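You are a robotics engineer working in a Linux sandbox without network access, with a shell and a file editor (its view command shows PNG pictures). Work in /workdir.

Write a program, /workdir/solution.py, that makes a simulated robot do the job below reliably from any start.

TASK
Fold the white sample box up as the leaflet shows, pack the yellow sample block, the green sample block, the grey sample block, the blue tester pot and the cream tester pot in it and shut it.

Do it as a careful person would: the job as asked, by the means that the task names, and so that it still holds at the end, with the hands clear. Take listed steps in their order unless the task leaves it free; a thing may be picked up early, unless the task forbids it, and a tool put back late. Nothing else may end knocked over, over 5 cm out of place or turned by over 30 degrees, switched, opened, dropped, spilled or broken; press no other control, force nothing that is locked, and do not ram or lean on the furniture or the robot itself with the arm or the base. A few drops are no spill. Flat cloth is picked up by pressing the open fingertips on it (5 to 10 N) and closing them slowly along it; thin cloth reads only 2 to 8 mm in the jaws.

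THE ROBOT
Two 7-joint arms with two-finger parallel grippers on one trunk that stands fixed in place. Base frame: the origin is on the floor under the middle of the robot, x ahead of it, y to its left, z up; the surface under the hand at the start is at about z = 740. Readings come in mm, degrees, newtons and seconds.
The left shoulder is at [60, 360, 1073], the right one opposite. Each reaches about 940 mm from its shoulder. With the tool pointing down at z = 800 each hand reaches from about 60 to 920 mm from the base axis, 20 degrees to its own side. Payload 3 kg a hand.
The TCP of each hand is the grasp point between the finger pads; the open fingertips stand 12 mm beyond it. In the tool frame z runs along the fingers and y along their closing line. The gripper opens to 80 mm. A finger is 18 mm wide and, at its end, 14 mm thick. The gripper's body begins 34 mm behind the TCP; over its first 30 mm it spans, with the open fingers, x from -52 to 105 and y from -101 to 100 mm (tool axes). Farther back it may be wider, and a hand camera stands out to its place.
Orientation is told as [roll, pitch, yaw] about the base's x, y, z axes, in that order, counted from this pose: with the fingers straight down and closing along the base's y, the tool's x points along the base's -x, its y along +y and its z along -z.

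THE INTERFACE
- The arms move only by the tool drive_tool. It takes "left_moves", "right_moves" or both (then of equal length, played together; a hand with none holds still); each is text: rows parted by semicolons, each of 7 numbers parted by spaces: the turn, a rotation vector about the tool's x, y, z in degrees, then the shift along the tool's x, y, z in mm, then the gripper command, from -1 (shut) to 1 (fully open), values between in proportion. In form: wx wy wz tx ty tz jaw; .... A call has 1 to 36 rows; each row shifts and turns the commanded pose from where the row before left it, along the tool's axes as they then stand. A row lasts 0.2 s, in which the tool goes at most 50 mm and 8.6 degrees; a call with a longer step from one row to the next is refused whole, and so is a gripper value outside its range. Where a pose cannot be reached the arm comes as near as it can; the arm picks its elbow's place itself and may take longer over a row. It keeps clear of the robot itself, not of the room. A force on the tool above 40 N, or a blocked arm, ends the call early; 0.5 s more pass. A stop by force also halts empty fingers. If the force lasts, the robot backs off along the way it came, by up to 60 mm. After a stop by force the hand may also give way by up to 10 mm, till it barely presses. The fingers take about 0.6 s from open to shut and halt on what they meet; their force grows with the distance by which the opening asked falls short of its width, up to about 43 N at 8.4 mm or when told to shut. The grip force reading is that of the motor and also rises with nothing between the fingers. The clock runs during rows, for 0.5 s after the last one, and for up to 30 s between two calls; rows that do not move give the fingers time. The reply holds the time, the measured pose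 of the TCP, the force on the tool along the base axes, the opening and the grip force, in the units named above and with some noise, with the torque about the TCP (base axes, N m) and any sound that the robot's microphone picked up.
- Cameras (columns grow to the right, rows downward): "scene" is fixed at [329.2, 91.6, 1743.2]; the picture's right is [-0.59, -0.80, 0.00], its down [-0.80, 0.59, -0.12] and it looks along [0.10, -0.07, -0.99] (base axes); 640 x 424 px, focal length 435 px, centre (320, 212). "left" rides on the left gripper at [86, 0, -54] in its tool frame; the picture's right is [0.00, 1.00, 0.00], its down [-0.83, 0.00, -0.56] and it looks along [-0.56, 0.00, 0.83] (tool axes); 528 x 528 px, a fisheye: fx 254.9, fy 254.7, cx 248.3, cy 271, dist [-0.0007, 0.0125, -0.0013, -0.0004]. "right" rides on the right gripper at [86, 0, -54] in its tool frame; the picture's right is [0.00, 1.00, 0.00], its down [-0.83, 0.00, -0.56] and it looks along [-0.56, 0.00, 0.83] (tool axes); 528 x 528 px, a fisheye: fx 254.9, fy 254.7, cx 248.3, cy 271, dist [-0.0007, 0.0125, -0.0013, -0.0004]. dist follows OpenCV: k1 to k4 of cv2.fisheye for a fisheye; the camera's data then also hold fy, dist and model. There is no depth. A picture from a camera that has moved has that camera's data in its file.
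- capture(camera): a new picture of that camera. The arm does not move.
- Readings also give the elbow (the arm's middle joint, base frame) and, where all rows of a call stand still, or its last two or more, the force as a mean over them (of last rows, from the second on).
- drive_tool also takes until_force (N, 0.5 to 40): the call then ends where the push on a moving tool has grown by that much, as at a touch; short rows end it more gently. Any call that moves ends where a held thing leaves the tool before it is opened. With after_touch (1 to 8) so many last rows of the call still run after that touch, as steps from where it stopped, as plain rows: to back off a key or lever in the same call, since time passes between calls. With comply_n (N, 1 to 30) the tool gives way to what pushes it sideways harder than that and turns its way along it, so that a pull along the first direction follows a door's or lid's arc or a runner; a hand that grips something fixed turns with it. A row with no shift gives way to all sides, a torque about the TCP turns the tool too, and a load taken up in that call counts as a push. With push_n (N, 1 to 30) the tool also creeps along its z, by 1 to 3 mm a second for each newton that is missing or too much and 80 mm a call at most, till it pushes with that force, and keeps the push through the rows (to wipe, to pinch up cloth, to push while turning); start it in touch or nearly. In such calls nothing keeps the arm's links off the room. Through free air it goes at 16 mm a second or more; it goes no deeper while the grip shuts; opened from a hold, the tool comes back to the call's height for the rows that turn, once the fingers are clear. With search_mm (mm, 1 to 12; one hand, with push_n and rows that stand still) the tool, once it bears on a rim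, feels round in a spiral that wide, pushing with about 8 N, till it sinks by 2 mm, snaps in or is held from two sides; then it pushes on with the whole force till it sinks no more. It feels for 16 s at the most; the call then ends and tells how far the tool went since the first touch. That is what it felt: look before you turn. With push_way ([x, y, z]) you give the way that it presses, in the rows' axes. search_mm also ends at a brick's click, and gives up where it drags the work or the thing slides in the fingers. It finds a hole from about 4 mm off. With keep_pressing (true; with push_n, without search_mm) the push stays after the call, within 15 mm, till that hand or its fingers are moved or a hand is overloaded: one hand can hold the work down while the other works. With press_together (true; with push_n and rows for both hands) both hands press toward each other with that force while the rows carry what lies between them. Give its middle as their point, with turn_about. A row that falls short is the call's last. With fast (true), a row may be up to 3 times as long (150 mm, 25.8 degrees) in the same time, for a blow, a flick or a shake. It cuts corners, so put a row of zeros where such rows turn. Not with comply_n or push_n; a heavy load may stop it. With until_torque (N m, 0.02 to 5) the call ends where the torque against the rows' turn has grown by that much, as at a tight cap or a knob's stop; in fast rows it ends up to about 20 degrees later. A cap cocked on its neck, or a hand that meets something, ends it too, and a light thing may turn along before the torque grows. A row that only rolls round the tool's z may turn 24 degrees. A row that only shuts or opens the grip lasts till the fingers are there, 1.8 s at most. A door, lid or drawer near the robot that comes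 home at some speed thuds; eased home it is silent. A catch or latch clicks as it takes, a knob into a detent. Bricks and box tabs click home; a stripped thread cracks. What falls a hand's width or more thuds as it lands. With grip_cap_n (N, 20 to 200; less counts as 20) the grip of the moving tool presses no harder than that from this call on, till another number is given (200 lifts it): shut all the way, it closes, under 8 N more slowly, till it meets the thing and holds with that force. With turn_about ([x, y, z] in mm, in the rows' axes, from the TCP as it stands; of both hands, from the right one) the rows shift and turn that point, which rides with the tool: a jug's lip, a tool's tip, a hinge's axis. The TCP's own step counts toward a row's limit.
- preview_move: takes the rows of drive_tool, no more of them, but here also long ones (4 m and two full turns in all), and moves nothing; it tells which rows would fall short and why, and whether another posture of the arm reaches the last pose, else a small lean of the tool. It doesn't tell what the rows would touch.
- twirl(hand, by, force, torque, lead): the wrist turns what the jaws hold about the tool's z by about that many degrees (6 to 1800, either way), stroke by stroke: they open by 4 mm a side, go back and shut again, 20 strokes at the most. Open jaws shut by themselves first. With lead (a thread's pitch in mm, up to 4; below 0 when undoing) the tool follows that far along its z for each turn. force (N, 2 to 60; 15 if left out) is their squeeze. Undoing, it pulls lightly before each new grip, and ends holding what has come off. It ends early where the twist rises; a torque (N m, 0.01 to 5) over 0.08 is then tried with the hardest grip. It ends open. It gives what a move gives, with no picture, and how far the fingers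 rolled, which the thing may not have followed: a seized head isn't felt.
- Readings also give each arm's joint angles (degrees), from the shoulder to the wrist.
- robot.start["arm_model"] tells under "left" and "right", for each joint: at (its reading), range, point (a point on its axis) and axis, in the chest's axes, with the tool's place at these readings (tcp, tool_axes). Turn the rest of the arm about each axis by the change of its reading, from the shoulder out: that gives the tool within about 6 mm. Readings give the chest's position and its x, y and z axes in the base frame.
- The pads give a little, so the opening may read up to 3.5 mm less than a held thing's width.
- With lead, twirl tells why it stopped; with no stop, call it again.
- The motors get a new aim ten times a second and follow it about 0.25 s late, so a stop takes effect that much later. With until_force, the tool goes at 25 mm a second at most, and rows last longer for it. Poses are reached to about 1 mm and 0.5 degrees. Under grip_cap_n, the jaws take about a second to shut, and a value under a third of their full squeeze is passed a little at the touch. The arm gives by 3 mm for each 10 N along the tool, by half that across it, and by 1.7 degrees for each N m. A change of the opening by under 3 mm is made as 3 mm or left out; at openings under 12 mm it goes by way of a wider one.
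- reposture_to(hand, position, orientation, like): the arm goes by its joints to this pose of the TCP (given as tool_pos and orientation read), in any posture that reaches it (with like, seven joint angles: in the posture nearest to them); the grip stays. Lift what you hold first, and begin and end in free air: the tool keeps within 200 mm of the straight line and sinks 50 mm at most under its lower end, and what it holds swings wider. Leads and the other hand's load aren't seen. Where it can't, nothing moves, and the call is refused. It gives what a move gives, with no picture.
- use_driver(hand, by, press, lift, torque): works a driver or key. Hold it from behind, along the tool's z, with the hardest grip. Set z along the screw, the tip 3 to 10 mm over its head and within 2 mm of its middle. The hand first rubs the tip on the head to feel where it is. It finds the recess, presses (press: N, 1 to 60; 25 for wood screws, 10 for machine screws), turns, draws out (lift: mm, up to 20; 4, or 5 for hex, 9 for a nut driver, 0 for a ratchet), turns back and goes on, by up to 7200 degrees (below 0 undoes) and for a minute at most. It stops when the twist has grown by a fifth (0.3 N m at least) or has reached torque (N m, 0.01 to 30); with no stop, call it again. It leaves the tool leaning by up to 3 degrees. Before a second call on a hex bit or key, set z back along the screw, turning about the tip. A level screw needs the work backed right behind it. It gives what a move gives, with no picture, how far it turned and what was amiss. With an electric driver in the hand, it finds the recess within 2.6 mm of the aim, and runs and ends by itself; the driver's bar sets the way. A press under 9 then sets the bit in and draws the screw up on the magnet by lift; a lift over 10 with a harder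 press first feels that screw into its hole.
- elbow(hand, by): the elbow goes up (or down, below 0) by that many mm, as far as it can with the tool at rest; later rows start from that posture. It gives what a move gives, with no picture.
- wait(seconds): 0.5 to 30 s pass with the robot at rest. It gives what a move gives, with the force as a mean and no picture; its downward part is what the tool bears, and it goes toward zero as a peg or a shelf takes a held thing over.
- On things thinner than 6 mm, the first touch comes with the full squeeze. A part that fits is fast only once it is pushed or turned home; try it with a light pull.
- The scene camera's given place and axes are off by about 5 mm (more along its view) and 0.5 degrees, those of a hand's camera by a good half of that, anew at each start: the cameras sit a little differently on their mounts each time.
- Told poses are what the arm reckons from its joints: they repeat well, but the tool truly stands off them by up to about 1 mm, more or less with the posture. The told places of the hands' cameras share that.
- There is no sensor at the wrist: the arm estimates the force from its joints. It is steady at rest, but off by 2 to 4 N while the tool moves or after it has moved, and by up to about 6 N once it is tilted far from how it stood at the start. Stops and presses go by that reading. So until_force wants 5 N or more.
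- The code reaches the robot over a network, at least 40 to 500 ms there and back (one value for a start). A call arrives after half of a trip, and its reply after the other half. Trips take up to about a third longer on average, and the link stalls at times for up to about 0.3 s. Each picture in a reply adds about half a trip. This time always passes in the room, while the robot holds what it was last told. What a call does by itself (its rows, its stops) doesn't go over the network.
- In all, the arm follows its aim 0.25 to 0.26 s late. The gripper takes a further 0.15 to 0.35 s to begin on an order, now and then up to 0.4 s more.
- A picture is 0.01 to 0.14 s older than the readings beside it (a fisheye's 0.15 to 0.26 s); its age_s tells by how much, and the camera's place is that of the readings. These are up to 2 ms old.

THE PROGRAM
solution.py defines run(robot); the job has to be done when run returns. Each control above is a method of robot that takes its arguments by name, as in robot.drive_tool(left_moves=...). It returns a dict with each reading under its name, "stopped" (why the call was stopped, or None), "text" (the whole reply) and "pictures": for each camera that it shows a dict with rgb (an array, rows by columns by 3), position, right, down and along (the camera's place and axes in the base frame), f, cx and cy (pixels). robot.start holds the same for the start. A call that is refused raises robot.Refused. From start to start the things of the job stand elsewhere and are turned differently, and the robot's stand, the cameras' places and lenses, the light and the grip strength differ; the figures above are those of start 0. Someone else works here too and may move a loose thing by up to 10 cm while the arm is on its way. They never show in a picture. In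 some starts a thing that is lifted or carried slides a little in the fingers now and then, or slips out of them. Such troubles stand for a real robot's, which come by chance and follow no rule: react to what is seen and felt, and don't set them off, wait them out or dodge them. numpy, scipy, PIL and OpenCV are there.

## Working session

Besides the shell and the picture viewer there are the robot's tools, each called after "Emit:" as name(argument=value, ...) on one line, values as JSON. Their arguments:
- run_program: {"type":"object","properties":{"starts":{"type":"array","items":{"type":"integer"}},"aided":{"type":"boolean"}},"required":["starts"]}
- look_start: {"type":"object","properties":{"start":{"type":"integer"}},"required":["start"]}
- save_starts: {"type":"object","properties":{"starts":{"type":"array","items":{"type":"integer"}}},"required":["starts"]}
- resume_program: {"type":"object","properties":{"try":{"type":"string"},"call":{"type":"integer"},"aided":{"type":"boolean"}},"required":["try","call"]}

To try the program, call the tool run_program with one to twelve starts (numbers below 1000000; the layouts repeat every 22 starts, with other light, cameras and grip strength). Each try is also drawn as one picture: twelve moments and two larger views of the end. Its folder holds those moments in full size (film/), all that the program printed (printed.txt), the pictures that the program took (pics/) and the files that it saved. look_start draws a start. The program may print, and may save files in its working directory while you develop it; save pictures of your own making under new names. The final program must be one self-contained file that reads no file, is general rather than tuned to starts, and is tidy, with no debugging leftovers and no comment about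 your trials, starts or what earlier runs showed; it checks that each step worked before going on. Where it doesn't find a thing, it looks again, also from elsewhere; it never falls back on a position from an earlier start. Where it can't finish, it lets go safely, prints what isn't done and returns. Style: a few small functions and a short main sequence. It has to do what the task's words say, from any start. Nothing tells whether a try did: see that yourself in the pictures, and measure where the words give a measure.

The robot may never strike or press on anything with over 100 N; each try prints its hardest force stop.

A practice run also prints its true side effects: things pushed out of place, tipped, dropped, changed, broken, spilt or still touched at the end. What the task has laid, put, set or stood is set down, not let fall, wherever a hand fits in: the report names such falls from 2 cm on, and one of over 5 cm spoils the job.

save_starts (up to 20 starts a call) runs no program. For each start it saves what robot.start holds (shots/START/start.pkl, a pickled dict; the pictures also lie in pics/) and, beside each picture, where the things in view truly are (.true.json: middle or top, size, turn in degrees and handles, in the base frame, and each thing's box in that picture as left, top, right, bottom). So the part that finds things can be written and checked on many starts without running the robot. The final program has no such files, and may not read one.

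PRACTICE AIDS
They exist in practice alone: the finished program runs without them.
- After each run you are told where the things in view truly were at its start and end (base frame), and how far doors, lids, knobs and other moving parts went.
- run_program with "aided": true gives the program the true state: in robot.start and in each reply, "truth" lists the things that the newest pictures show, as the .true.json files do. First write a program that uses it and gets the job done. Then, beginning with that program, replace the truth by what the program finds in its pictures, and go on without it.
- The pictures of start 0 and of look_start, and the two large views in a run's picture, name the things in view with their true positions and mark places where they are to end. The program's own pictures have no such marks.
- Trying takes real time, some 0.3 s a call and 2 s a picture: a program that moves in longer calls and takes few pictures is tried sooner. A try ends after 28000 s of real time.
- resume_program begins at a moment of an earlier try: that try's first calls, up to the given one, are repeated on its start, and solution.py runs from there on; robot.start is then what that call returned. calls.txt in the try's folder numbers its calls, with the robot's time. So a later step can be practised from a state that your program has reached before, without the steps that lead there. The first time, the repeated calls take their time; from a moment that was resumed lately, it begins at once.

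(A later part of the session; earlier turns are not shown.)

```bash
cd /workdir; cat src/c_arm.py src/d_bench.py
```

```text
# ---------------------------------------------------------------- the arms

CLEAR, FAIR = 210, 18
SHOULDER = np.array([60, -360, 1073.0])
LIMITS = np.array([[-164, -99, -164, 6, -164, -33, -199], [164, 99, 164, 174, 164, 179, 109]])
LINKS = [(0, (0, -55, 0), (0, 55, 0), 60), (1, (0, 0, -310), (0, 0, -200), 58), (1, (0, 45, -190), (0, 95, 0), 46),
         (2, (0, 0, 0), (-88, 0, 0), 50), (2, (-88, 0, -35), (-88, 0, 75), 46), (3, (0, 0, 110), (40, 0, 280), 58)]
RADII = np.repeat([link[3] for link in LINKS], 5)
HAND = np.vstack([grid((-22, 22, 44), (-102, 102, 34), (-100, -34, 66)), grid((-52, 105, 157), (-20, 20, 40), (-84, -36, 48)),
                  grid((-9, 9, 18), (-54, 54, 108), (TIP, TIP, 1)), grid((0, 0, 1), (-90, 90, 180), (-170, -130, 40))])


def postures(p, R):
    """Joint angles with which the right arm reaches a pose, found by sweeping its last joint and thinned out evenly."""
    q7, branch = grid((-209, 119, .4), (-1, 1, 2)).T
    R6 = R @ rot(Z, -q7)
    d = p - R6 @ [-88, 0, 207] - SHOULDER
    upper, lower = np.hypot(82.5, 316), np.hypot(82.5, 384)
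    dx, _, dz = np.einsum('ni,nij->jn', d, R6)
    with np.errstate(invalid='ignore'):
        bend = np.arccos(((d * d).sum(1) - upper ** 2 - lower ** 2) / (2 * upper * lower))
        q4 = np.degrees(bend + np.arctan(82.5 / 316) + np.arctan(82.5 / 384))
        c, s = cs(q4)
        a, b = 82.5 * c - 316 * s - 82.5, 82.5 * s + 316 * c + 384
        q6 = wrap(-np.degrees(np.arctan2(dx, dz) + branch * np.arccos(b / np.hypot(dx, dz))) - 90) + 90
    q4, q6, q7, a, b, d, R6 = (v[np.isfinite(q6)] for v in (q4, q6, q7, a, b, d, R6))
    if not len(q6):
        return np.zeros((0, 7))
    R5 = R6 @ rot(Y, -q6)
    x, y, _ = np.einsum('ni,nij->jn', (d - b[:, None] * R5[:, :, 2]) / a[:, None], R5)
    q5 = np.degrees(np.arctan2(-y, x))
    shoulder = Rotation.from_matrix(R5 @ rot(Z, -q5) @ rot(Y, -q4)).as_euler('ZYZ', degrees=True)
    q = np.column_stack([shoulder, q4, q5, q6, q7])
    q = q[np.unique(np.cumsum(np.abs(np.diff(q, axis=0, prepend=0)).max(1)) // 4, return_index=True)[1]]
    return np.vstack([q, np.hstack([wrap(q[:, :3] * [1, -1, 1] + [180, 0, 180]), q[:, 3:]])])


def balls(q):
    """For rows of joint angles, the centres of balls that cover the right arm, and points of its hand."""
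    R3 = Rotation.from_euler('ZYZ', q[:, :3], degrees=True).as_matrix()
    R4 = R3 @ rot(Y, q[:, 3])
    R5 = R4 @ rot(Z, q[:, 4])
    elbow = SHOULDER + R3 @ [82.5, 0, 316]
    wrist = elbow + R4 @ [-82.5, 0, 384]
    R6 = R5 @ rot(Y, q[:, 5])
    frames = (elbow, R4), (wrist, R5), (wrist, R6), (SHOULDER, R3)
    centres = [frames[k][0] + frames[k][1] @ v for k, a, b, _ in LINKS for v in np.linspace(a, b, 5)]
    return np.stack(centres, 1), (wrist + R6 @ [-88, 0, 207])[:, None] + HAND @ (R6 @ rot(Z, q[:, 6])).swapaxes(1, 2)


def gaps(points, others):
    return cdist(points.reshape(-1, 3), others[0]).reshape(*points.shape[:2], -1)


def from_above(way):
    """A way with the descent to it from a height that is clear of the box, and the rise back to that height."""
    entry, leaving = (backed(pose, TABLE + CLEAR - pose[0][2]) for pose in (way[0], way[-1]))
    return [entry, *way, leaving]


class Arm:
    def __init__(self, bench, name):
        self.bench, self.robot, self.name = bench, bench.robot, name
        self.side = 1 if name == 'left' else -1
        self.mirror = np.diag([1.0, -self.side, 1.0])
        self.mount = np.zeros(6)
        self.take(self.robot.start)
        self.aim, self.jaw = self.pose, self.width

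    @property
    def other(self):
        return self.bench.arms[self.side > 0]

    def take(self, reply):
        keys = 'tool_pos', 'orientation', 'gripper_width', 'joint angles'
        position, turn, self.width, self.joints = (np.array(reply[f'{self.name}_{key}'], float) for key in keys)
        self.pose = position, Rotation.from_euler('xyz', turn, degrees=True).as_matrix() @ DOWN
        self.bench.clicks += reply['text'].count('click')
        return reply

    def settle(self, seconds=.5):
        self.take(self.robot.wait(seconds=seconds))

    def look(self):
        self.settle()
        return View(self.robot.capture(camera=self.name)['pictures'][self.name], self.mount)

    def row(self, start, end):
        turn = Rotation.from_matrix(start[1].T @ end[1]).as_rotvec(degrees=True)
        return ' '.join('%.3f' % v for v in (*turn, *(end[0] - start[0]) @ start[1], min(1, self.jaw / 40 - 1)))

    def move(self, *poses, jaw=None, step=45, **options):
        """Drive through the poses; tells whether until_force ended the move."""
        self.jaw = self.jaw if jaw is None else jaw
        while poses:
            fine = subdivided([self.aim, *poses], step + 1e-6, 8.4)
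            rows = ';'.join(map(self.row, [self.aim, *fine], fine[:36]))
            reply = self.take(self.robot.drive_tool(**{self.name + '_moves': rows}, **options))
            self.aim, poses = fine[:36][-1], fine[36:]
            if reply['stopped'] or 'out of reach' in reply['text']:
                self.aim = self.pose
                if 'left the tool' in reply['text']:
                    poses = fine[int(re.search(r'in row (\d+)', reply['text'])[1]) - 1:]
                elif reply['stopped'] and 'until_force' in options and 'its limit' not in reply['text']:
                    return True
                else:
                    raise Trouble(f'the {self.name} arm was held up')
        return False

    def grip(self, jaw, **options):
        self.move(*[self.aim] * 3, jaw=jaw, **options)

    def has_card(self):
        return 1.5 < self.width < 6

    def pinch(self):
        self.grip(0, grip_cap_n=20)
        if not self.has_card():
            raise Trouble('the card is not between the fingers')

    def touch(self, pose, force=6):
        return self.move(pose, step=2, until_force=force)

    def press(self, force, jaw=None):
        self.move(*[self.aim] * 5, jaw=jaw, push_n=force, keep_pressing=True)

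    def rise(self, height):
        """Draw the fingers back to a height over the table."""
        self.settle()
        self.aim = self.pose
        self.move(backed(self.aim, max(0, TABLE + height - self.aim[0][2])), step=25)
        self.aim = self.pose

    def room(self, q, beside, floor=0):
        """For rows of joint angles, the room (mm) to the surroundings, the other arm, the joints' ends and a floor."""
        links, hand = (points @ self.mirror for points in balls(q))
        others, other_hand = (points @ self.other.mirror for points in balls(beside[None]))
        resting = other_hand[..., 2].min() > TABLE + 300
        return np.min([(np.minimum(self.bench.off_fixtures(links), (gaps(links, others) - RADII).min(2) - 5) - RADII).min(1),
                       3 * (gaps(hand, others) - RADII).min((1, 2)), 3 * (gaps(links, other_hand).min(2) - RADII).min(1),
                       3 * np.minimum(q - LIMITS[0], LIMITS[1] - q).min(1), 3 * (q[:, 3] - 30), 3 * (125 - np.abs(q[:, 4])),
                       8 + np.abs(q[:, 5]), hand[..., 2].min(1) - floor, gaps(hand, other_hand).min((1, 2)) - (45 if resting else -99)], axis=0)

    def plan(self, *poses, travel=False, beside=None, then=()):
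        """The best joint angles at the first pose for driving on through the others, and the room that they leave.

        The other arm stands as it does, or with the joint angles beside; then is a way that it is to go afterwards.
        """
        beside, poses = self.other.joints if beside is None else beside, [poses[0], *subdivided(poses, 60, 25)]
        options = [postures(self.mirror @ p, self.mirror @ R @ self.mirror) for p, R in poses]
        if not all(map(len, options)):
            return None, -np.inf
        start = q = lowest = options[0]
        room = np.full(len(q), np.inf)
        for later, (p, _) in zip(options, poses):
            q, before = later[cdist(q, later).argmin(1)], q
            lowest = q if p[2] < TABLE + 70 else lowest
            room = np.min([room, self.room(q, beside), 120 - (np.abs(q - before) * [2, 2, 2, 2, 2, 1, 1]).max(1)], axis=0)
            if room.max() < -50:
                return None, -np.inf
            start, q, lowest, room = (rows[room > min(-5, room.max() - 15)] for rows in (start, q, lowest, room))
        floor = min(self.pose[0][2], poses[0][0][2]) - 65
        for share in (.2, .4, .6, .8) if travel else ():
            slack = max(10, 15 - self.room(self.joints[None], beside)[0] * share)
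            room = np.minimum(room, self.room(start + share * (self.joints - start), beside, floor) + slack)
        elbow = balls(start)[0][:, 2]
        if not self.bench.leaflet or min(self.side, self.bench.leaflet.yaw) > 0:
            awkward = 3 * np.abs(start[:, 0]) + 30 * np.maximum(0, -start[:, 1])
        else:
            awkward = .3 * np.abs(start[:, 0]) + np.hypot(elbow[:, 1] + 500, np.minimum(0, elbow[:, 2] - 1250))

        def cost(k):
            return awkward[k] + 20 * np.maximum(0, 30 - room[k])

        best, *rest = np.argsort(cost(slice(None)))[:120:6]
        for k in [best, *rest] if then else ():
            if cost(k) <= cost(best):
                room[k] = min(room[k], self.other.plan(*from_above(then), travel=True, beside=lowest[k])[1])
                best = min(best, k, key=cost)
        return start[best], min(room[best], *(self.bench.off_fixtures(p + HAND @ R.T).min() for p, R in poses))

    def room_for(self, way, then=()):
        """The room that the arm has to come down and go a way, while the other arm goes the way then."""
        alone = min(arm.plan(*from_above(poses), travel=True)[1] for arm, poses in ((self, way), (self.other, then)) if poses)
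        return self.plan(*from_above(way), travel=True, then=then)[1] if then and alone > 0 else alone

    def go(self, pose, *later, least=0, then=()):
        """Travel by the joints to a pose in free air, in a posture that suits the later poses."""
        for out in (0, 30, 60, 90):
            entry = pose[0] + out * X
            joints, room = self.plan((entry, pose[1]), pose, *later, travel=True, then=then)
            if room < least:
                raise Trouble(f'the {self.name} arm has no room')
            if joints[3] < 160:
                break
        turn = Rotation.from_matrix(pose[1] @ DOWN).as_euler('xyz', degrees=True)
        self.take(self.robot.reposture_to(hand=self.name, position=entry.tolist(), orientation=turn.tolist(), like=joints.tolist()))
        self.aim = self.pose
        if np.linalg.norm(self.pose[0] - entry) > 10:
            raise Trouble(f'the {self.name} arm was held up')
        if out:
            self.move(pose)

    def approach(self, jaw, *way, then=()):
        """Get ready over the first pose of a way."""
        self.go(*from_above(way), then=then)
        self.move(backed(way[0], 95), jaw=jaw)

    def let_go(self):
        """Set down whatever is still in the fingers and lift the hand off the work."""
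        if self.jaw == 0 and self.width > 30:
            self.touch(above(self.aim, TABLE + TIP + 4 - self.aim[0][2]), 8)
        if self.jaw == 0 and self.width > 1.5:
            self.grip(self.width + 10)
        if self.pose[0][2] < TABLE + 100:
            self.rise(130)

    def rest(self):
        pose = self.bench.home + (300 * Y * self.side if self.bench.leaflet else 40 * X + 240 * Y * self.side), DOWN
        if np.linalg.norm(self.pose[0] - pose[0]) > 10:
            self.let_go()
            self.rise(CLEAR if self.bench.leaflet else 390)
            self.go(pose, least=-40)


# ---------------------------------------------------------------- the bench

class Item:
    """A sample on the table; tilt is the lean of the fingers that are to grasp it."""

    def __init__(self, name, x, y, yaw, tilt=0):
        self.name, self.frame, self.block, self.tilt = name, Frame(x, y, yaw), 'block' in name, tilt

    def off(self, points):
        half, radius = ((20, 27.5), 0) if self.block else ((0, 0), 21)
        return np.linalg.norm(np.maximum(np.abs(self.frame.local(points)[..., :2]) - half, 0), axis=-1) - radius

    def rim(self):
        return (BLOCK if self.block else POT)[:, :3] @ self.frame.axes.T + self.frame.origin

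    def width(self, turn):
        return 42 if not self.block else 55 if abs(wrap(turn, 180)) < 45 else 40

    def grasp(self, turn):
        return self.frame.pose((0, 0, 8), stance(turn) @ rot(Y, self.tilt))


def fit_item(views, name, spots, finest):
    """Find a sample by its hue; the grey one, which hardly differs from the table, by its label and its edges."""
    block, colours = 'block' in name, COLOURS[name]
    poses = np.array([(x, y, yaw) for x, y, _ in spots for yaw in range(0, 360 if block else 1, 20)])
    sign = (lambda view: view.like(colours), BLOCK if block else POT) if colours else (View.pale, LABEL)
    pose, score, view = max(((*fit([view], *sign, poses, 6, finest), view) for view in views), key=lambda found: found[1])
    if not colours:
        poses = np.array([pose, [*Frame(*pose)(0, -32, 0)[:2], pose[2] + 180]])
        pose, _ = fit([view], lambda view: view.bright / .15, BLOCK * [1, 1, 1, 1, 1, 0], poses, 2, finest, np.abs)
    return Item(name, *pose) if score > .55 else None


class Bench:
    """The two arms and what their cameras have found."""

    def __init__(self, robot):
        self.robot, self.clicks, self.attempt = robot, 0, 0
        self.leaflet, self.end, self.box, self.tipped, self.upright = None, 330, None, False, False
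        self.items, self.packed = {}, []
        self.arms = [Arm(self, 'left'), Arm(self, 'right')]

    def off_fixtures(self, points):
        """The distance from the leaflet, from the door past one end of the bench and from the things at its other end."""
        x, y, _ = np.moveaxis(points, -1, 0)
        if not self.leaflet:
            return np.minimum(points[..., 2] - TABLE - 265, np.hypot(np.maximum(0, 390 - y), np.maximum(0, np.abs(x - 290) - 50)))
        u, v, z = np.moveaxis(self.leaflet.local(points), -1, 0)
        way = np.sign(self.leaflet.yaw)
        before = way * (x - self.leaflet.x) + 160
        door = np.hypot(np.maximum(0, self.end + 50 - way * y - .6 * np.minimum(0, before + 60)), np.maximum(0, before))
        return np.min([np.max([np.abs(u) - 210, .44 * z - .9 * v, z - 265, v - 195], axis=0),
                       door, np.maximum(940 - self.end + way * y, z - np.clip(265 + v, 140, 265))], axis=0)

    def off_box(self, points):
        """The least distance of points from those parts of the box that may stand up."""
        x, y, z = self.box.local(points).T
        parts = ([(-83, 83, 45), (75, 275, 185)] if self.upright else [(-83, 115, 150), (115, 310, 40)] if self.tipped else
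                 [(-83, 83, 48)] if self.clicks else [(-140, 135, 45)])
        return min(np.max([np.abs(x) - 83, first - y, y - last, z - top], axis=0).min() for first, last, top in parts)

    def room(self, item, turn):
        """How far the hand that grasps an item keeps from the leaflet, the box and the other items."""
< truncated lines 291-397 >
...)

    def find_items(self):
        spots = grid((-602, 602, 7), (-400, 110, 7), (0, 0, 1))
        spots = spots[(np.abs(spots[:, 0]) > 225) | (spots[:, 1] < -20)] @ self.leaflet.axes.T + self.leaflet.origin
        spots = spots[np.abs(spots[:, 1] * np.sign(self.leaflet.yaw) + 430 - self.end) < 430]
        for name in [name for name in COLOURS if name not in self.packed]:
            self.items[name] = self.search(name, lambda views: fit_item(views, name, spots, 3) or self.items.get(name))
            if self.upright and np.abs(self.box.local(self.items[name].frame.origin)).max() < 75:
                self.packed.append(self.items.pop(name).name)

    def parking(self, item, zone):
        """Spots for a sample, best first: well off a zone, and along the leaflet, or away from the door where the leaflet leaves little room."""
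        rear, local = self.leaflet.yaw > 0, grid((-600, 600, 12), (-290, -50, 12), (0, 0, 1))
        spots = local @ self.leaflet.axes.T + self.leaflet.origin
        clear = cdist(spots[:, :2], zone[:, :2]).min(1)
        cost = np.linalg.norm(spots - item.frame.origin, axis=1) - local[:, 1] + 2 * rear * spots[:, 1] - 4 * np.minimum(clear, 70)
        low, high = (self.end - 840, self.end - 80) if rear else (-295, 295)
        return spots[[k for k in np.argsort(cost) if low < spots[k, 1] < high and clear[k] > 28]]

    def pose(self, *place):
        return self.box.pose(*place)

    def berth(self, shape, gap, y, room):
        """Where the box is to lie: square to the leaflet, near a gap and a y, and where room tells that the hands fit."""
        here, way, tried = self.box, np.sign(self.leaflet.yaw), []
        yaw, y = wrap(self.leaflet.yaw + 90, 180), y * here.side + .6 * self.home[1]
        foot = self.leaflet.x - np.tan(np.radians(yaw)) * (y - self.leaflet.y)
        gap = gap if way > 0 else np.clip(foot - 470, 260, 330 if self.upright else 260)
        for offset in sorted(grid((-60, 60, 20), (-200, 200, 40), (0, 0, 1)), key=np.linalg.norm):
            self.box = Frame(*Frame(foot + way * gap, y, yaw)(*offset)[:2], yaw, here.side)
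            clear = self.off_fixtures(footprint(self.box, shape)).min()
            tried.append((min(clear, room()) if clear > 10 else -np.inf, self.box))
            if tried[-1][0] > FAIR:
                break
        self.box = here
        return max(tried, key=lambda found: found[0])[1]


def get_ready(bench):
    """Find the leaflet and the blank, and learn from the blank how each camera sits."""
    bench.survey()
    bench.find_leaflet(8)
    bench.find_end()
    bench.find_blank()
    bench.back, bench.front = bench.arms[::bench.box.side]
    for arm, first in zip(bench.arms, bench.views):
        arm.mount = calibrate([first, *bench.tour(arm)], bench.box.numbers)
    bench.find_leaflet(4)


# ---------------------------------------------------------------- moving the samples

def take(bench, arm, item, turn, way):
    """Look at an item from close by and grasp it, in a posture that suits the way that it is to go."""
    arm.approach(80, item.grasp(turn), *way)
    (near, far), spots = bench.confirm(arm), item.frame.origin + grid((-126, 126, 7), (-126, 126, 7), (0, 0, 1))
    seen = fit_item([near], item.name, spots, 1.5) or fit_item([far], item.name, spots, 3)
    if not seen:
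        del bench.items[item.name]
        raise Trouble(f'the {item.name} is not where it was')
    yaw = item.frame.yaw + wrap(seen.frame.yaw - item.frame.yaw, 180) * item.block
    seen = bench.items[item.name] = Item(item.name, seen.frame.x, seen.frame.y, yaw, item.tilt)
    if bench.room(seen, turn) < 2 or arm.plan(seen.grasp(turn))[1] < 0:
        raise Trouble(f'there is no room to grasp the {item.name}')
    arm.move(above(seen.grasp(turn), 60), above(seen.grasp(turn), 24), jaw=item.width(turn) + 14)
    if arm.move(seen.grasp(turn), step=4, until_force=8):
        raise Trouble(f'the fingers came down on the {item.name}')
    arm.grip(0, grip_cap_n=20)
    if not -5 < arm.width - item.width(turn) < 12:
        raise Trouble(f'the {item.name} was not grasped')


def put(arm, way):
    """Lift what the hand holds, carry it along a way, set it down and let go; where it finds no room, put it back."""
    width, start = float(arm.width), arm.aim
    for route in (way, [above(way[-1], 60), *way[-2::-1], start]):
        arm.move((arm.aim[0] * [1, 1, 0] + route[0][0] * Z, arm.aim[1]), *route[1:-1], above(route[-1], 45), step=25)
        if arm.width < width - 12:
            raise Trouble('a sample slipped out of the fingers')
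        arm.move(route[-1], step=4, until_force=8)
        if arm.pose[0][2] < route[-1][0][2] + 13:
            break
    arm.grip(width + 7)
    arm.move(above(arm.aim, 60), step=10)
    if route is not way:
        raise Trouble('a sample came down on something')


def grasps(bench, item, turns):
    """The ways (room, arm, turn) to grasp an item, the roomiest first."""
    ways = []
    for turn in turns:
        room = bench.room(item, turn)
        for arm in bench.arms if room > 4 else ():
            near = arm.side * item.frame.y / 100
            ways.append((min(room, arm.plan(item.grasp(turn))[1], 20) + near - abs(wrap(turn, 90)) * item.block, arm, turn))
    return sorted((way for way in ways if way[0] > -20), key=lambda way: -way[0])


def lowest_way(bench, start, goal):
    """The way to carry a sample from one grasp to another, no higher than the box makes needful."""
    load = np.vstack([HAND, grid((-30, 30, 30), (-30, 30, 30), (20, 20, 1))])
    for height in (45, 70, 200):
        way = [above(start, height), above(goal, height), goal]
        if min(bench.off_box(p + load @ R.T) for p, R in subdivided(way[:2], 25, 20)) > 5:
            break
    return way


def shift(bench, found, zone, wanted=lambda item: True):
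    """Set an item down at the best free spot outside a zone; tells whether there was one."""
    zone = np.vstack([zone, *(other.rim() for other in bench.items.values() if other.name != found.name)])
    turns = [turn for turn in range(0, 360, 15) if abs(wrap(turn, 90)) < 20]
    ways = [(score - abs(item.tilt), arm, turn, item) for item in (Item(found.name, *found.frame.numbers, tilt) for tilt in (0, -10, 10))
            for score, arm, turn in grasps(bench, item, turns)]
    ways = sorted(ways, key=lambda way: -way[0])[:16]
    for ceiling, (_, arm, turn, item) in product((100, 300), ways[bench.attempt:] + ways[:bench.attempt]):
        start, square, spots = item.grasp(turn), turn - wrap(turn, 90) * item.block, bench.parking(item, zone)
        least = min(10, arm.room_for([start]) - 2)
        while len(spots) and least > 2:
            options = [Item(item.name, *spots[0, :2], bench.leaflet.yaw + yaw - square, item.tilt) for yaw in (90, 0, 180, 270)]
            options = [moved for moved in options if moved.off(zone).min() > 8 and bench.room(moved, square) > 10]
            for moved in sorted(options, key=lambda moved: abs(wrap(moved.frame.yaw + square - item.frame.yaw - turn)) // 60):
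                way, parked = lowest_way(bench, start, moved.grasp(square)), Item(item.name, *moved.frame.numbers)
                if way[0][0][2] < TABLE + ceiling and arm.plan(way[-1])[1] > FAIR and arm.room_for([start, *way]) > least:
                    if not wanted(parked):
                        break
                    take(bench, arm, item, turn, way)
                    put(arm, way)
                    bench.items[item.name] = parked
                    return True
            spots = spots[np.linalg.norm(spots - spots[0], axis=1) > (40 if options else 0)]
    return False


def footprint(box, shape):
    """Points all over the table area that the box covers."""
    middle = grid((-81, 81, 27), (min(-83, *shape[:, 1]), 296, 16), (0, 0, 1))
    return np.vstack([middle, shape[:, :3] * [1, 1, 0]]) @ box.axes.T + box.origin


SLOTS = [('block', 0, 52, [90]), ('pot', 0, 5, [90, -90]), ('pot', 0, -42, [90, -90]),
         ('block', -47, -2, [0, 180]), ('block', 47, -2, [0, 180])]


def packing_ways(bench, item, slot):
    """Some ways (score, item, arm, turn, poses) to carry an item into a slot, low and round the open lid or else over it."""
    box, ways, (_, u, v, yaws) = bench.box, [], slot
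    x, y, _ = box.local(item.frame.origin)
    corners = [(x, y), (200 * np.sign(x), y), (200 * np.sign(x), -30)] if y > -30 or abs(x) > 200 else [(x, y)]
    spread = min(6, 3 * bench.attempt) * (np.sign(u) * X if u else -Y)
    for (score, arm, turn), yaw in product(grasps(bench, item, range(0, 360, 180 if item.block else 30)), yaws):
        start, goal = item.grasp(turn), box.pose((u, v, 11) + spread, stance(yaw))
        for route, height in ((corners, 82), ([(x, y)], 200)) if len(ways) < 6 and arm.plan(goal)[1] > 8 else ():
            way = [(box(*corner, height), start[1]) for corner in route + [(0, -30)]]
            way += [(way[-1][0], goal[1]), (box(0, -30, 82), goal[1]), above(goal, 59), goal]
            room = arm.room_for([start, *way])
            if room > 8:
                ways.append((score + min(room, 20) + 3 * np.trace(start[1].T @ goal[1]) - height / 5, item, arm, turn, way))
                break
    return ways


def pack(bench, slot, handed_over=False):
    """Put a sample of the slot's kind into it; where no hand can, hand one over to the other hand first."""
    def room():
        reach = max(bench.front.room_for([bench.pose((*slot[1:3], 11), stance(yaw))]) for yaw in slot[3])
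        return min(reach, bench.front.room_for(righting(bench, 0)))

    box = prepare(bench, TRAY, 250, -120, room)
    if len(bench.packed) > SLOTS.index(slot):
        return
    items, zone = [item for item in bench.items.values() if slot[0] in item.name], footprint(box, TRAY)
    ways = sorted((way for item in items for way in packing_ways(bench, item, slot)), key=lambda way: -way[0])
    if not ways:
        if handed_over or not any(shift(bench, item, zone, lambda parked: packing_ways(bench, parked, slot)) for item in items):
            raise Trouble(f'no {slot[0]} can be carried to the box')
        return pack(bench, slot, True)
    _, item, arm, turn, way = ways[bench.attempt * 2 % len(ways)]
    take(bench, arm, item, turn, way)
    put(arm, way)
    del bench.items[item.name]
    if np.linalg.norm(bench.find_box(TRAY).origin - box.origin) > 12:
        raise Trouble('the box has been moved')
    bench.packed.append(item.name)


# ---------------------------------------------------------------- moving the box

def low_corner(turn):
    return 9 * np.sign(round(turn[2, 0], 3))


class Hold:
    """A hand that presses the card down at a point, leaving room for the way that the other hand is to go."""

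    def __init__(self, arm, point, turn, way=tuple, target=None):
        self.arm, self.place, self.way, self.target = arm, (point, turn, (low_corner(turn), 0, TIP)), way, target

    def spots(self):
        return [box.pose(*self.place) for box in (self.arm.bench.box, self.target) if box]

    def room(self):
        return self.arm.room_for(self.spots(), self.way())

    def press(self, jaw, force=26):
        arm, bench, spots = self.arm, self.arm.bench, self.spots()
        arm.approach(jaw, *spots, then=self.way())
        bench.confirm(arm)
        radius = self.place[0][1] - 72.5
        if bench.upright and radius > 0:
            swing = [radius * (np.array([0, *cs(angle)]) - Y) @ bench.box.axes.T for angle in range(55, 5, -6)]
            arm.move(*[(spots[0][0] + offset, spots[0][1]) for offset in swing], step=6)
        arm.move(above(spots[0], 7))
        self.offset = bench.box.origin - arm.pose[0]
        if not arm.touch(above(spots[0], -6)):
            raise Trouble('there is no card to hold down')
        arm.press(force)

    def follow(self):
        """Shift the frame of the box by as much as the holding hand has given way."""
        self.arm.settle()
        bench = self.arm.bench
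        bench.box = Frame(*(self.arm.pose[0] + self.offset)[:2], bench.box.yaw, bench.box.side)


def along(pose, box, target):
    """The poses of a hand that rides with the box to a new place."""
    frames = [box.toward(target, share) for share in np.linspace(0, 1, 7)[1:]]
    return [(frame(*box.local(pose[0])), frame.axes @ box.axes.T @ pose[1]) for frame in frames]


def slide(bench, target):
    """Slide the box over the table with the fingertips on its lid."""
    holds = [Hold(arm, (0, 150, 2), stance(yaw), target=target) for arm, yaw in ((bench.back, -90), (bench.front, 90))]
    hold = max(holds, key=lambda hold: min(hold.room(), 20))
    hold.press(60 if bench.tipped else 80, 16)
    hold.arm.move(*along(hold.arm.aim, bench.box, bench.box.toward(target, 1.08)), step=5, push_n=16)
    bench.box = target


def at_wall(bench, tipped, z=30):
    """The pose that pinches a side wall of the tray, which is tipped about its back crease."""
    return bench.pose([0, 81.5, 1.5] + rot(X, -tipped) @ [-81.5, -121.5, z - 1.5], stance(90, -tipped))


def righting(bench, tipped):
    return [at_wall(bench, tipped, 70)] + [at_wall(bench, angle) for angle in range(tipped, -1, -10)]


def carry_tray(bench, target, tipped=0):
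    """Take the tray by a side wall, set it on its base and slide it to a place."""
    arm, way = bench.front, righting(bench, tipped)
    arm.approach(40, *way, *along(way[-1], bench.box, target))
    arm.move(*way[:2], step=20)
    arm.pinch()
    arm.move(*[at_wall(bench, angle) for angle in range(tipped, -1, -2)])
    arm.move(*along(arm.aim, bench.box, target), step=10)
    arm.grip(30)
    bench.box = target


def prepare(bench, shape, gap, y, room, fingers=()):
    """Look at the bench, clear the samples out of the way and bring the box to its berth, or near it where that will do."""
    target, moves = None, 0
    for _ in range(14):
        box = bench.find_box(shape)
        bench.find_items()
        target = target or bench.berth(shape, gap, y, room)
        far, turn = np.linalg.norm(target.origin - box.origin), abs(target.yaw - box.yaw)
        if far < 5 and turn < 2 or far < 40 and turn < 6 and room() > FAIR - 5 * moves:
            target = box
        zone = np.vstack([footprint(box.toward(target, share), shape) for share in np.linspace(0, 1, 9)]
                         + [target(*spot, 0) + grid((-16, 16, 16), (-16, 16, 16), (0, 0, 1)) for spot in fingers])
        in_the_way = [item for item in bench.items.values() if item.off(zone).min() < 3]
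        if in_the_way:
            if not any(shift(bench, item, zone) for item in sorted(in_the_way, key=lambda item: -bench.leaflet.local(item.frame.origin)[1])):
                raise Trouble('there is no free spot for a sample')
        elif target is box:
            return box
        else:
            (carry_tray if bench.upright else slide)(bench, target)
            moves += 1
    raise Trouble('the box does not come to lie clear')
```

```bash
cd /workdir; cat src/e_fold.py
```

```text
# ---------------------------------------------------------------- folding

class Panel:
    """A panel of the blank and the finger edge that folds it, in the upright plane across its crease."""

    def __init__(self, bench, crease, out, width, turn, wedge=0, edge=None):
        self.bench, self.width = bench, width
        self.crease, self.out = np.array([*crease, 0.0]), np.array([*out, 0.0])
        self.turn = rot(np.cross(Z, self.out), wedge) @ turn
        self.edge = np.array(edge or (low_corner(turn), -14 * np.sign(turn[:, 1] @ self.out), TIP))

    def at(self, u, z):
        return self.bench.pose(self.crease + self.out * u + Z * z, self.turn, self.edge)

    def behind(self, angle, radius):
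        c, s = cs(angle)
        return self.at(radius * c + 1.5 * s, 1.5 + radius * s - 1.5 * c)

    def read(self, arm):
        (p, R), box = arm.pose, self.bench.box
        d = box.local(p + R @ box.flip @ self.edge) - self.crease
        return d @ self.out, d[2]

    def sweep(self, peak):
        """The outermost poses of a fold."""
        return [self.at(self.width + 8, 3), self.behind(peak, self.width - 9), self.at(15, self.width + 15)]

    def lifting(self, low, end):
        L = self.width
        return [self.at(L + 8, 3)] + [self.at((L - 4) * cs(a)[0], max(3, (L - 3) * cs(a)[1] - low - a / 18)) for a in range(10, end + 1, 7)]


def scoop(arm, panel, give, more):
    """Press on a flat panel's cut edge and lift it by friction, so that a finger can get under it."""
    L, give = panel.width, give + .4 * arm.bench.attempt
    arm.move(panel.at(L + 7, 60), panel.at(L + 7, 5), jaw=0)
    arm.move(panel.at(L + 7, -2), step=2)
    floor, aim = panel.read(arm)[1] - 1, L + 1.5 - give
    for _ in range(4):
        arm.move(panel.at(aim, floor), step=3)
        edge = panel.read(arm)[0]
        load = edge - aim
        if edge < L - 9:
            return arm.move(panel.at(L + 8, 3), step=10)
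        if -.3 < load - give < 1:
            break
        aim -= 1.1 * (give - load)

    def arc(angle):
        c, s = cs(angle)
        press = load + more * np.interp(angle, (0, 10, 22, 40), (0, 1, 1, -1))
        return panel.at(edge - L + (L - press) * c, floor + (L - press + press * c) * s)

    c, s = cs(45)
    arm.move(*map(arc, np.r_[np.arange(0, 20, 85 / L), np.arange(20, 47, 170 / L)]))
    note('scoop', floor + 1, edge - L, load, np.hypot(*np.subtract(panel.read(arm), (edge - L, 0))) - L)
    arm.move(panel.at((L + 6) * c, (L + 6) * s), panel.at(L + 8, (L + 6) * s), step=10)


def overbend(arm, panel, peak, dwell):
    """Push a lifted panel past upright and hold it there, since the card springs back."""
    L = panel.width
    way = panel.lifting(6, 80) + [panel.behind(a, L - 9) for a in [*range(90, peak, 8), peak]]
    arm.move(way[0])
    arm.move(*way[1:], step=8)
    arm.settle(dwell)
    arm.move(*[panel.behind(a, L - 9) for a in range(peak, 70, -20)], panel.at(15, L + 15), step=15)


def stands(arm, panel):
    """Feel with a pinch whether a panel stands upright."""
    over, astride = (arm.bench.pose(panel.crease + 3 * panel.out + (panel.width + z) * Z, panel.turn) for z in (18, -12))
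    arm.move(over)
    arm.grip(44)
    arm.move(astride, step=10)
    arm.grip(0, grip_cap_n=20)
    found = arm.has_card()
    arm.grip(26)
    arm.move(over)
    arm.grip(0)
    return found


def fold_up(hold, lying, lifted, preload, peak, dwell):
    """Fold a flat panel upright with the free hand."""
    arm = hold.arm.other
    hold.follow()
    arm.approach(0, *hold.way())
    if not (arm.bench.attempt and stands(arm, lifted)):
        scoop(arm, lying, *preload)
        hold.follow()
        overbend(arm, lifted, peak, dwell)
        if not stands(arm, lifted):
            raise Trouble('the card did not fold')


def half(shape, s):
    return shape[shape[:, 0] * s > 0]


def fold_side(bench, s):
    lying, lifted = (Panel(bench, (81.5 * s, -28), (s, 0), 47, stance(90, 15), wedge) for wedge in (-3, 0))
    hold = Hold(bench.back, (-31 * s, 59, 3), stance(-90, -5), lambda: [lying.at(54, 0), *lifted.sweep(153)])
    prepare(bench, np.vstack([LID, FRONT, SIDES if s < 0 else half(SIDES, s)]), 200 - 45 * s, -25, hold.room, [(150, -28), (-150, -28)])
    hold.press(57 - 7 * s)
    fold_up(hold, lying, lifted, (5.5, 2.5), 153, 28)


def fold_ear(bench, sx, sy):
    """Pinch an ear and turn it about its crease."""
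    arm, holder = (bench.front, bench.back)[::-sy]

    def pose(angle, yaw, up=41):
        swing = rot(Y, 8 * sx) @ rot(Z, sx * sy * angle)
        return bench.pose([81.5 * sx, 78.3 * sy, 1.5] + swing @ [0, 38 * sy - 2, up], swing @ stance(yaw), (0, 0, 0))

    def way(yaw):
        return [pose(angle, yaw) for angle in (0, 49, 98, 146, 85)]

    def best_yaw():
        return max((90, -90), key=lambda yaw: arm.plan(*way(yaw))[1])

    hold = Hold(holder, (0, 30 - 180 * sy, 3), stance(90 * sy, 10 * sy), lambda: way(best_yaw()))
    prepare(bench, np.vstack([LID, FRONT]), 185, -5, hold.room)
    hold.press(80)
    hold.follow()
    yaw = best_yaw()
    arm.approach(50, *way(yaw))
    arm.move(pose(0, yaw), step=20)
    arm.pinch()
    arm.move(*[pose(angle, yaw) for angle in np.linspace(0, 146, 20)[1:]])
    arm.settle(10)
    if not arm.has_card():
        raise Trouble('the ear slipped out of the fingers')
    arm.move(*[pose(angle, yaw) for angle in np.linspace(146, 85, 9)[1:]])
    arm.grip(25)
    arm.move(pose(85, yaw, 75))


def fold_front(bench):
    """With the sides drawn upright by their back ears, roll the front wall over and press its tabs home."""
    arm, turn = bench.front, stance(180)

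    def finger(angle, back):
        (c, s), (c2, s2) = cs(angle), cs(2 * angle)
        return bench.pose((50, -81.5 + 6.6 * s + 33 * s2 - 1.5 * c2 - back, 48.8 + 6.6 * c + 33 * c2 + 1.5 * s2), turn)

    lying = Panel(bench, (50, -112.5), (0, -1), 70, stance(180, 0, 6), -2)
    hold = Hold(bench.back, (0, 90, 48), stance(-90, -3), lambda: [lying.at(77, 0), finger(35, 14), finger(72, 15)])
    prepare(bench, np.vstack([LID, FRONT]), 185, -5, hold.room, [(50, -205)])
    hold.press(78)
    bench.back.press(26, 67)
    arm.approach(0, *hold.way())
    scoop(arm, lying, 5, 2)
    way = Panel(bench, (50, -81.5), (0, -1), 101, turn).lifting(10, 87)
    arm.move(way[0])
    arm.move(*way[1:], step=12)
    arm.move(*[finger(angle, 14) for angle in range(0, 40, 5)], step=8)
    for jaw in (16, 32, 50):
        arm.move(*[finger(35, 14 + jaw / 2)] * 3, jaw=jaw)
    for angle, jaw in ((42, 50), (48, 52), (54, 51), (60, 41), (66, 35), (72, 30)):
        arm.move(*[finger(angle, jaw / 2)] * 3, jaw=jaw)
    arm.move(bench.pose((50, -68.4, 12.5), turn), step=4)
    bench.back.rise(72)
    for _ in range(4):
        arm.move(*[bench.pose((50, -78.2, 14.5), turn)] * 4, jaw=0, grip_cap_n=200)
        if arm.width < 6:
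            raise Trouble('the front wall is not between the fingers')
        arm.grip(14)
        arm.touch(bench.pose((50, -78.2, 1), turn), 12)
        arm.move(*[arm.aim] * 8, push_n=22)
        arm.aim = arm.pose
        if bench.clicks:
            return arm.grip(40)
    raise Trouble('the tabs did not click home')


def raise_back(bench):
    """Fold the back crease by tipping the tray over while the lid is held flat."""
    arm = bench.front

    def finger(angle, press):
        return bench.pose([0, 81.5, 1.5] + rot(X, -angle) @ [0, press - 164.5, 12], stance(90, 10), (-9, 0, TIP))

    hold = Hold(bench.back, (0, 254, 2), stance(-90, -20), lambda: [finger(0, -15), finger(45, 2), finger(92, 2), finger(56, -25)])
    prepare(bench, LID, 190, -170, hold.room, [(0, -100)])
    hold.press(80, 22)
    arm.approach(0, *hold.way())
    arm.move(above(finger(0, -15), 20), finger(0, -8))
    arm.move(finger(0, 4), step=3)
    bench.tipped = True
    arm.move(*[finger(angle, 4 if angle < 30 else 2) for angle in np.linspace(0, 92, 36)[1:]])
    arm.settle(28)
    arm.move(*[finger(angle, 1) for angle in range(92, 55, -3)], finger(56, -25))
    bench.check_gone(TRAY, LID)


def fold_flap(bench):
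    """Bend the flap only a little: its spring against the front wall is what keeps the lid shut."""
    lying = Panel(bench, (0, 281.3), (0, 1), 39, stance(0, 0, 8), -3)
    lifted = Panel(bench, (0, 281.3), (0, 1), 39, stance(-90, -8), edge=(-9, 0, TIP))
    hold = Hold(bench.front, (0, 147, 2), stance(90), lambda: [lying.at(46, 0), *lifted.sweep(96)])
    prepare(bench, LID, 190, -170, hold.room, [(0, 343)])
    hold.press(80, 28)
    hold.follow()
    bench.back.approach(0, *hold.way())
    scoop(bench.back, lying, 4.5, 1.5)
    hold.follow()
    overbend(bench.back, lifted, 96, .5)
    bench.check_gone(FLAP, WINGS)


def fold_wing(bench, s):
    lying, lifted = (Panel(bench, (77 * s, 255), (s, 0), 38, stance(-90, -15), wedge) for wedge in (-3, 0))
    hold = Hold(bench.front, (-10 * s, 147, 2), stance(90), lambda: [lying.at(45, 0), *lifted.sweep(160)])
    prepare(bench, WINGS if s < 0 else half(WINGS, s), 195 - 40 * s, -170, hold.room, [(137 * s, 244)])
    hold.press(70, 28)
    fold_up(hold, lying, lifted, (5, 1.5), 160, 15)


def set_upright(bench):
    box = prepare(bench, BENT_FLAP, 195, -170, lambda: bench.front.room_for(righting(bench, 40)))
    if not bench.upright:
        carry_tray(bench, box, 40)
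        bench.find_box(TRAY)
    if not bench.upright:
        raise Trouble('the box still lies on its lid')


def shut(bench):
    """Swing the lid over, steer its flap in behind the front wall and press it level."""
    front, back = bench.front, bench.back

    def lid(angle):
        c, s = cs(angle)
        hinge, radius, up = (1.5, 195 + angle / 12, 22) if angle <= 70 else (1.5, 179, 0)
        if angle > 90:
            hinge, radius = 48.3, np.interp(angle, (94, 118), (132, 92))
        return bench.pose((0, 81.5 + radius * c + 1.5 * s, hinge + radius * s - 1.5 * c), stance(-90, -20), (-9, 0, TIP - up))

    def flap(angle, radius=38, back=0):
        (c, s), (c2, s2) = cs(22), cs(angle)
        return bench.pose((0, 81.5 - 153 * c - radius * c2 - back, 48.3 + 153 * s - radius * s2), stance(90, 24), (-9, 0, TIP - 8))

    hold = Hold(front, (0, -80, 51), stance(90, 28), lambda: [*map(lid, range(26, 160, 26))])
    prepare(bench, TRAY, 190, -120, hold.room)
    hold.press(70, 10)
    back.go(bench.pose((0, 340, 190), stance(-90, -20)), *map(lid, range(26, 183, 26)))
    back.move(lid(26), jaw=0)
    back.move(*map(lid, range(30, 132, 4)), step=15)
    front.rise(68)
    front.move(flap(0, 90), jaw=60)
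    back.move(*map(lid, [*range(134, 159, 4), 159]), step=15)
    front.move(flap(26, 70), flap(26, 45), step=15)
    front.move(flap(26, 39), *map(flap, range(29, 88, 3)), step=3)
    for angle, way in ((161, 1), (163, 3), (165, 5), (167, 6.5), (169, 8)):
        back.move(lid(angle), step=1.5)
        front.move(flap(86, 38, way), step=3)
    front.move(flap(86, 38, 20), step=3)
    front.move(flap(0, 130))
    back.move(*map(lid, range(170, 183)))
    back.settle(20)
    back.move(above(back.aim, 25), step=2)
    bench.survey()
    inside = bench.box.origin + grid((-63, 63, 7), (-63, 63, 7), (0, 0, 1))
    if any(fit_item(bench.views, name, inside, 3) for name in ('yellow sample block', 'blue tester pot')):
        raise Trouble('the lid did not stay shut')


# ---------------------------------------------------------------- the job

def steps():
    """The job as (what is done, function, arguments), in the leaflet's order."""
    return [('find the blank', get_ready),
            *[('fold a side up', fold_side, s) for s in (-1, 1)],
            *[('fold an ear in', fold_ear, sx, sy) for sy in (-1, 1) for sx in (1, -1)],
            ('fold the front wall', fold_front),
            ('fold the back wall up', raise_back),
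            ('fold the flap in', fold_flap),
            *[('fold a wing in', fold_wing, s) for s in (-1, 1)],
            ('set the box on its base', set_upright),
            *[(f'pack a {slot[0]}', pack, slot) for slot in SLOTS],
            ('shut the lid', shut)]


def insist(bench, step, *arguments):
    """Do a step, and begin it again from a new look when it goes wrong."""
    for bench.attempt in range(5):
        try:
            step(bench, *arguments)
            return True
        except (Trouble, bench.robot.Refused) as trouble:
            print('Trouble:', trouble)
    return False


def run(robot):
    bench, todo = Bench(robot), steps()
    while todo and insist(bench, *todo[0][1:]):
        todo.pop(0)
    insist(bench, Bench.rest)
    print('Not done: ' + ', '.join(step[0] for step in todo) if todo else 'The box is folded, packed and shut.')
```

```bash
cd /workdir; sed -n 215,335p src/c_arm.py >/dev/null; grep -n "def room(self, item" src/d_bench.py; awk 'NR>=66 && NR<=182' src/d_bench.py
```

```text
63:    def room(self, item, turn):
        half = item.width(turn) / 2 + 6
        body = p + HAND @ R.T
        fingers = p + grid((-9, 9, 9), (-half - 14, half + 14, half / 3), (0, 0, 1)) @ R.T
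        rooms = [self.off_fixtures(body).min()]
        rooms += [other.off(fingers).min() + 5 for other in self.items.values() if other.name != item.name]
        return min(*rooms, self.off_box(np.vstack([body, fingers])) + 5)

    def rest(self):
        """Bring the hands home: the higher one first, unless the other arm is in its way."""
        with suppress(Trouble, self.robot.Refused):
            max(self.arms, key=lambda arm: arm.pose[0][2]).rest()
        for arm in self.arms:
            arm.let_go()
        for arm in sorted(self.arms, key=lambda arm: arm.side * arm.pose[0][1]):
            arm.rest()

    @property
    def home(self):
        """The point between the resting hands; from behind the leaflet it lies farther out and away from the door."""
        return np.array([690, min(0, self.end - 492), 1130] if self.leaflet and self.leaflet.yaw > 0 else [600, 0, 1130])

    def survey(self):
        self.rest()
        self.views = [arm.look() for arm in self.arms]

    def tour(self, arm):
        """Views from over the middle of the work, with the hand turned three ways."""
        self.rest()
        middle, views = self.box(0, 60, 320) if self.box else (600, 0, TABLE + 380), []
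        y = self.home[1] + 50 * arm.side
        middle = np.clip(middle, (520, y - 80, 0), (640, y + 80, 2000))
        for yaw in (0, -80, -160):
            arm.go((middle, stance(yaw * arm.side) @ DOWN))
            views.append(arm.look())
        arm.rest()
        return views

    def search(self, name, look):
        """What look finds in the survey's views, or else in views from other places."""
        found = look(self.views)
        for arm in self.arms:
            found = found or look(self.tour(arm))
        if not found:
            raise Trouble(f'the {name} is not to be seen')
        return found

    def find_leaflet(self, finest):
        def look(views):
            pose, score = fit(views, View.white, LEAFLET, poses, 12, finest)
            return score > .3 and Frame(*pose)

        poses = np.vstack([grid((620, 880, 12), (-200, 200, 12), (-104, -76, 3.5)), grid((380, 560, 12), (-200, 250, 12), (76, 104, 3.5))])
        self.leaflet = self.search('leaflet', look)

    def find_blank(self):
        def look(views):
            pose, score = fit(views, View.white, BLANK, poses[self.leaflet.local(poses)[:, 1] < -130], 16, 6)
            return score > .35 and Frame(*pose[:2], wrap(pose[2], 180), 1 if abs(wrap(pose[2])) < 90 else -1)

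        poses = grid((300, 820, 16), (-300, 300, 16), (0, 355, 5))
        self.box = self.search('blank', look)

    def find_end(self):
        """How far to the side the bench ends; past that end, the floor shows redder than the top."""
        way, ends = np.sign(self.leaflet.yaw), np.arange(300, 560, 4)
        view = self.views[int(way < 0)]
        poses = np.array([(self.leaflet.x + 150 * way, way * end, 90 - 90 * way) for end in ends])
        steps = view.steps(view.hue @ [-4, 4], outline([(200, 0, 0), (-200, 0, 0)]), poses, 5)
        self.end = ends[np.nansum(steps, 1).argmax()]

    def fit_box(self, views, shape, far, step):
        """The best place for an outline of the box near the place where it was, and its score."""
        box = self.box
        poses = grid((-far, far, step), (-far, far, step), (-far / 4, far / 4, step / 2)) + box.numbers
        (x, y, yaw), score = fit(views, View.card, shape * [box.side, 1, 1, box.side, 1, 1], poses, step, 2.6)
        return Frame(x, y, wrap(yaw, 180), box.side), score

    def find_box(self, shape):
        """Find the box by the outline that it should have, or else by another, which also tells whether it stands on its base."""
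        def look(views):
            found = []
            for points in (shape, BENT_FLAP, TRAY) if self.clicks else (shape, LID):
                found += [(*self.fit_box(views, points, *extent), points) for extent in ((8, 2), (120, 8))]
                box, score, points = max(found, key=lambda found: found[1])
                if score > (.65 if self.clicks else .42):
                    break
            return score > .4 and (box, points)

        self.survey()
        self.box, self.shape = self.search('box', look)
        self.upright = self.shape is TRAY
        return self.box

    def confirm(self, arm):
        """Make sure that the box has not been moved since it was found; gives the views, that of the arm first."""
        views = [arm.look(), arm.other.look()]
        here, anywhere = (max(self.fit_box([view], self.shape, *extent)[1] for view in views) for extent in ((4, 2), (104, 8)))
        if anywhere > max(.4 if len(self.shape) > 60 else .75, here + .1) + .05 * self.attempt:
            raise Trouble('the box has been moved')
        return views

    def check_gone(self, panel, rest):
        """Make sure that an outline is no longer where it was, seen from the rest of the box."""
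        self.find_box(rest)
        if self.shape is rest and self.fit_box(self.views, panel, 4, 2)[1] > .4:
            raise Trouble('the card did not fold')

    def find_items(self):
        spots = grid((-602, 602, 7), (-400, 110, 7), (0, 0, 1))
        spots = spots[(np.abs(spots[:, 0]) > 225) | (spots[:, 1] < -20)] @ self.leaflet.axes.T + self.leaflet.origin
        spots = spots[np.abs(spots[:, 1] * np.sign(self.leaflet.yaw) + 430 - self.end) < 430]
        for name in [name for name in COLOURS if name not in self.packed]:
            self.items[name] = self.search(name, lambda views: fit_item(views, name, spots, 3) or self.items.get(name))
            if self.upright and np.abs(self.box.local(self.items[name].frame.origin)).max() < 75:
                self.packed.append(self.items.pop(name).name)

    def parking(self, item, zone):
```

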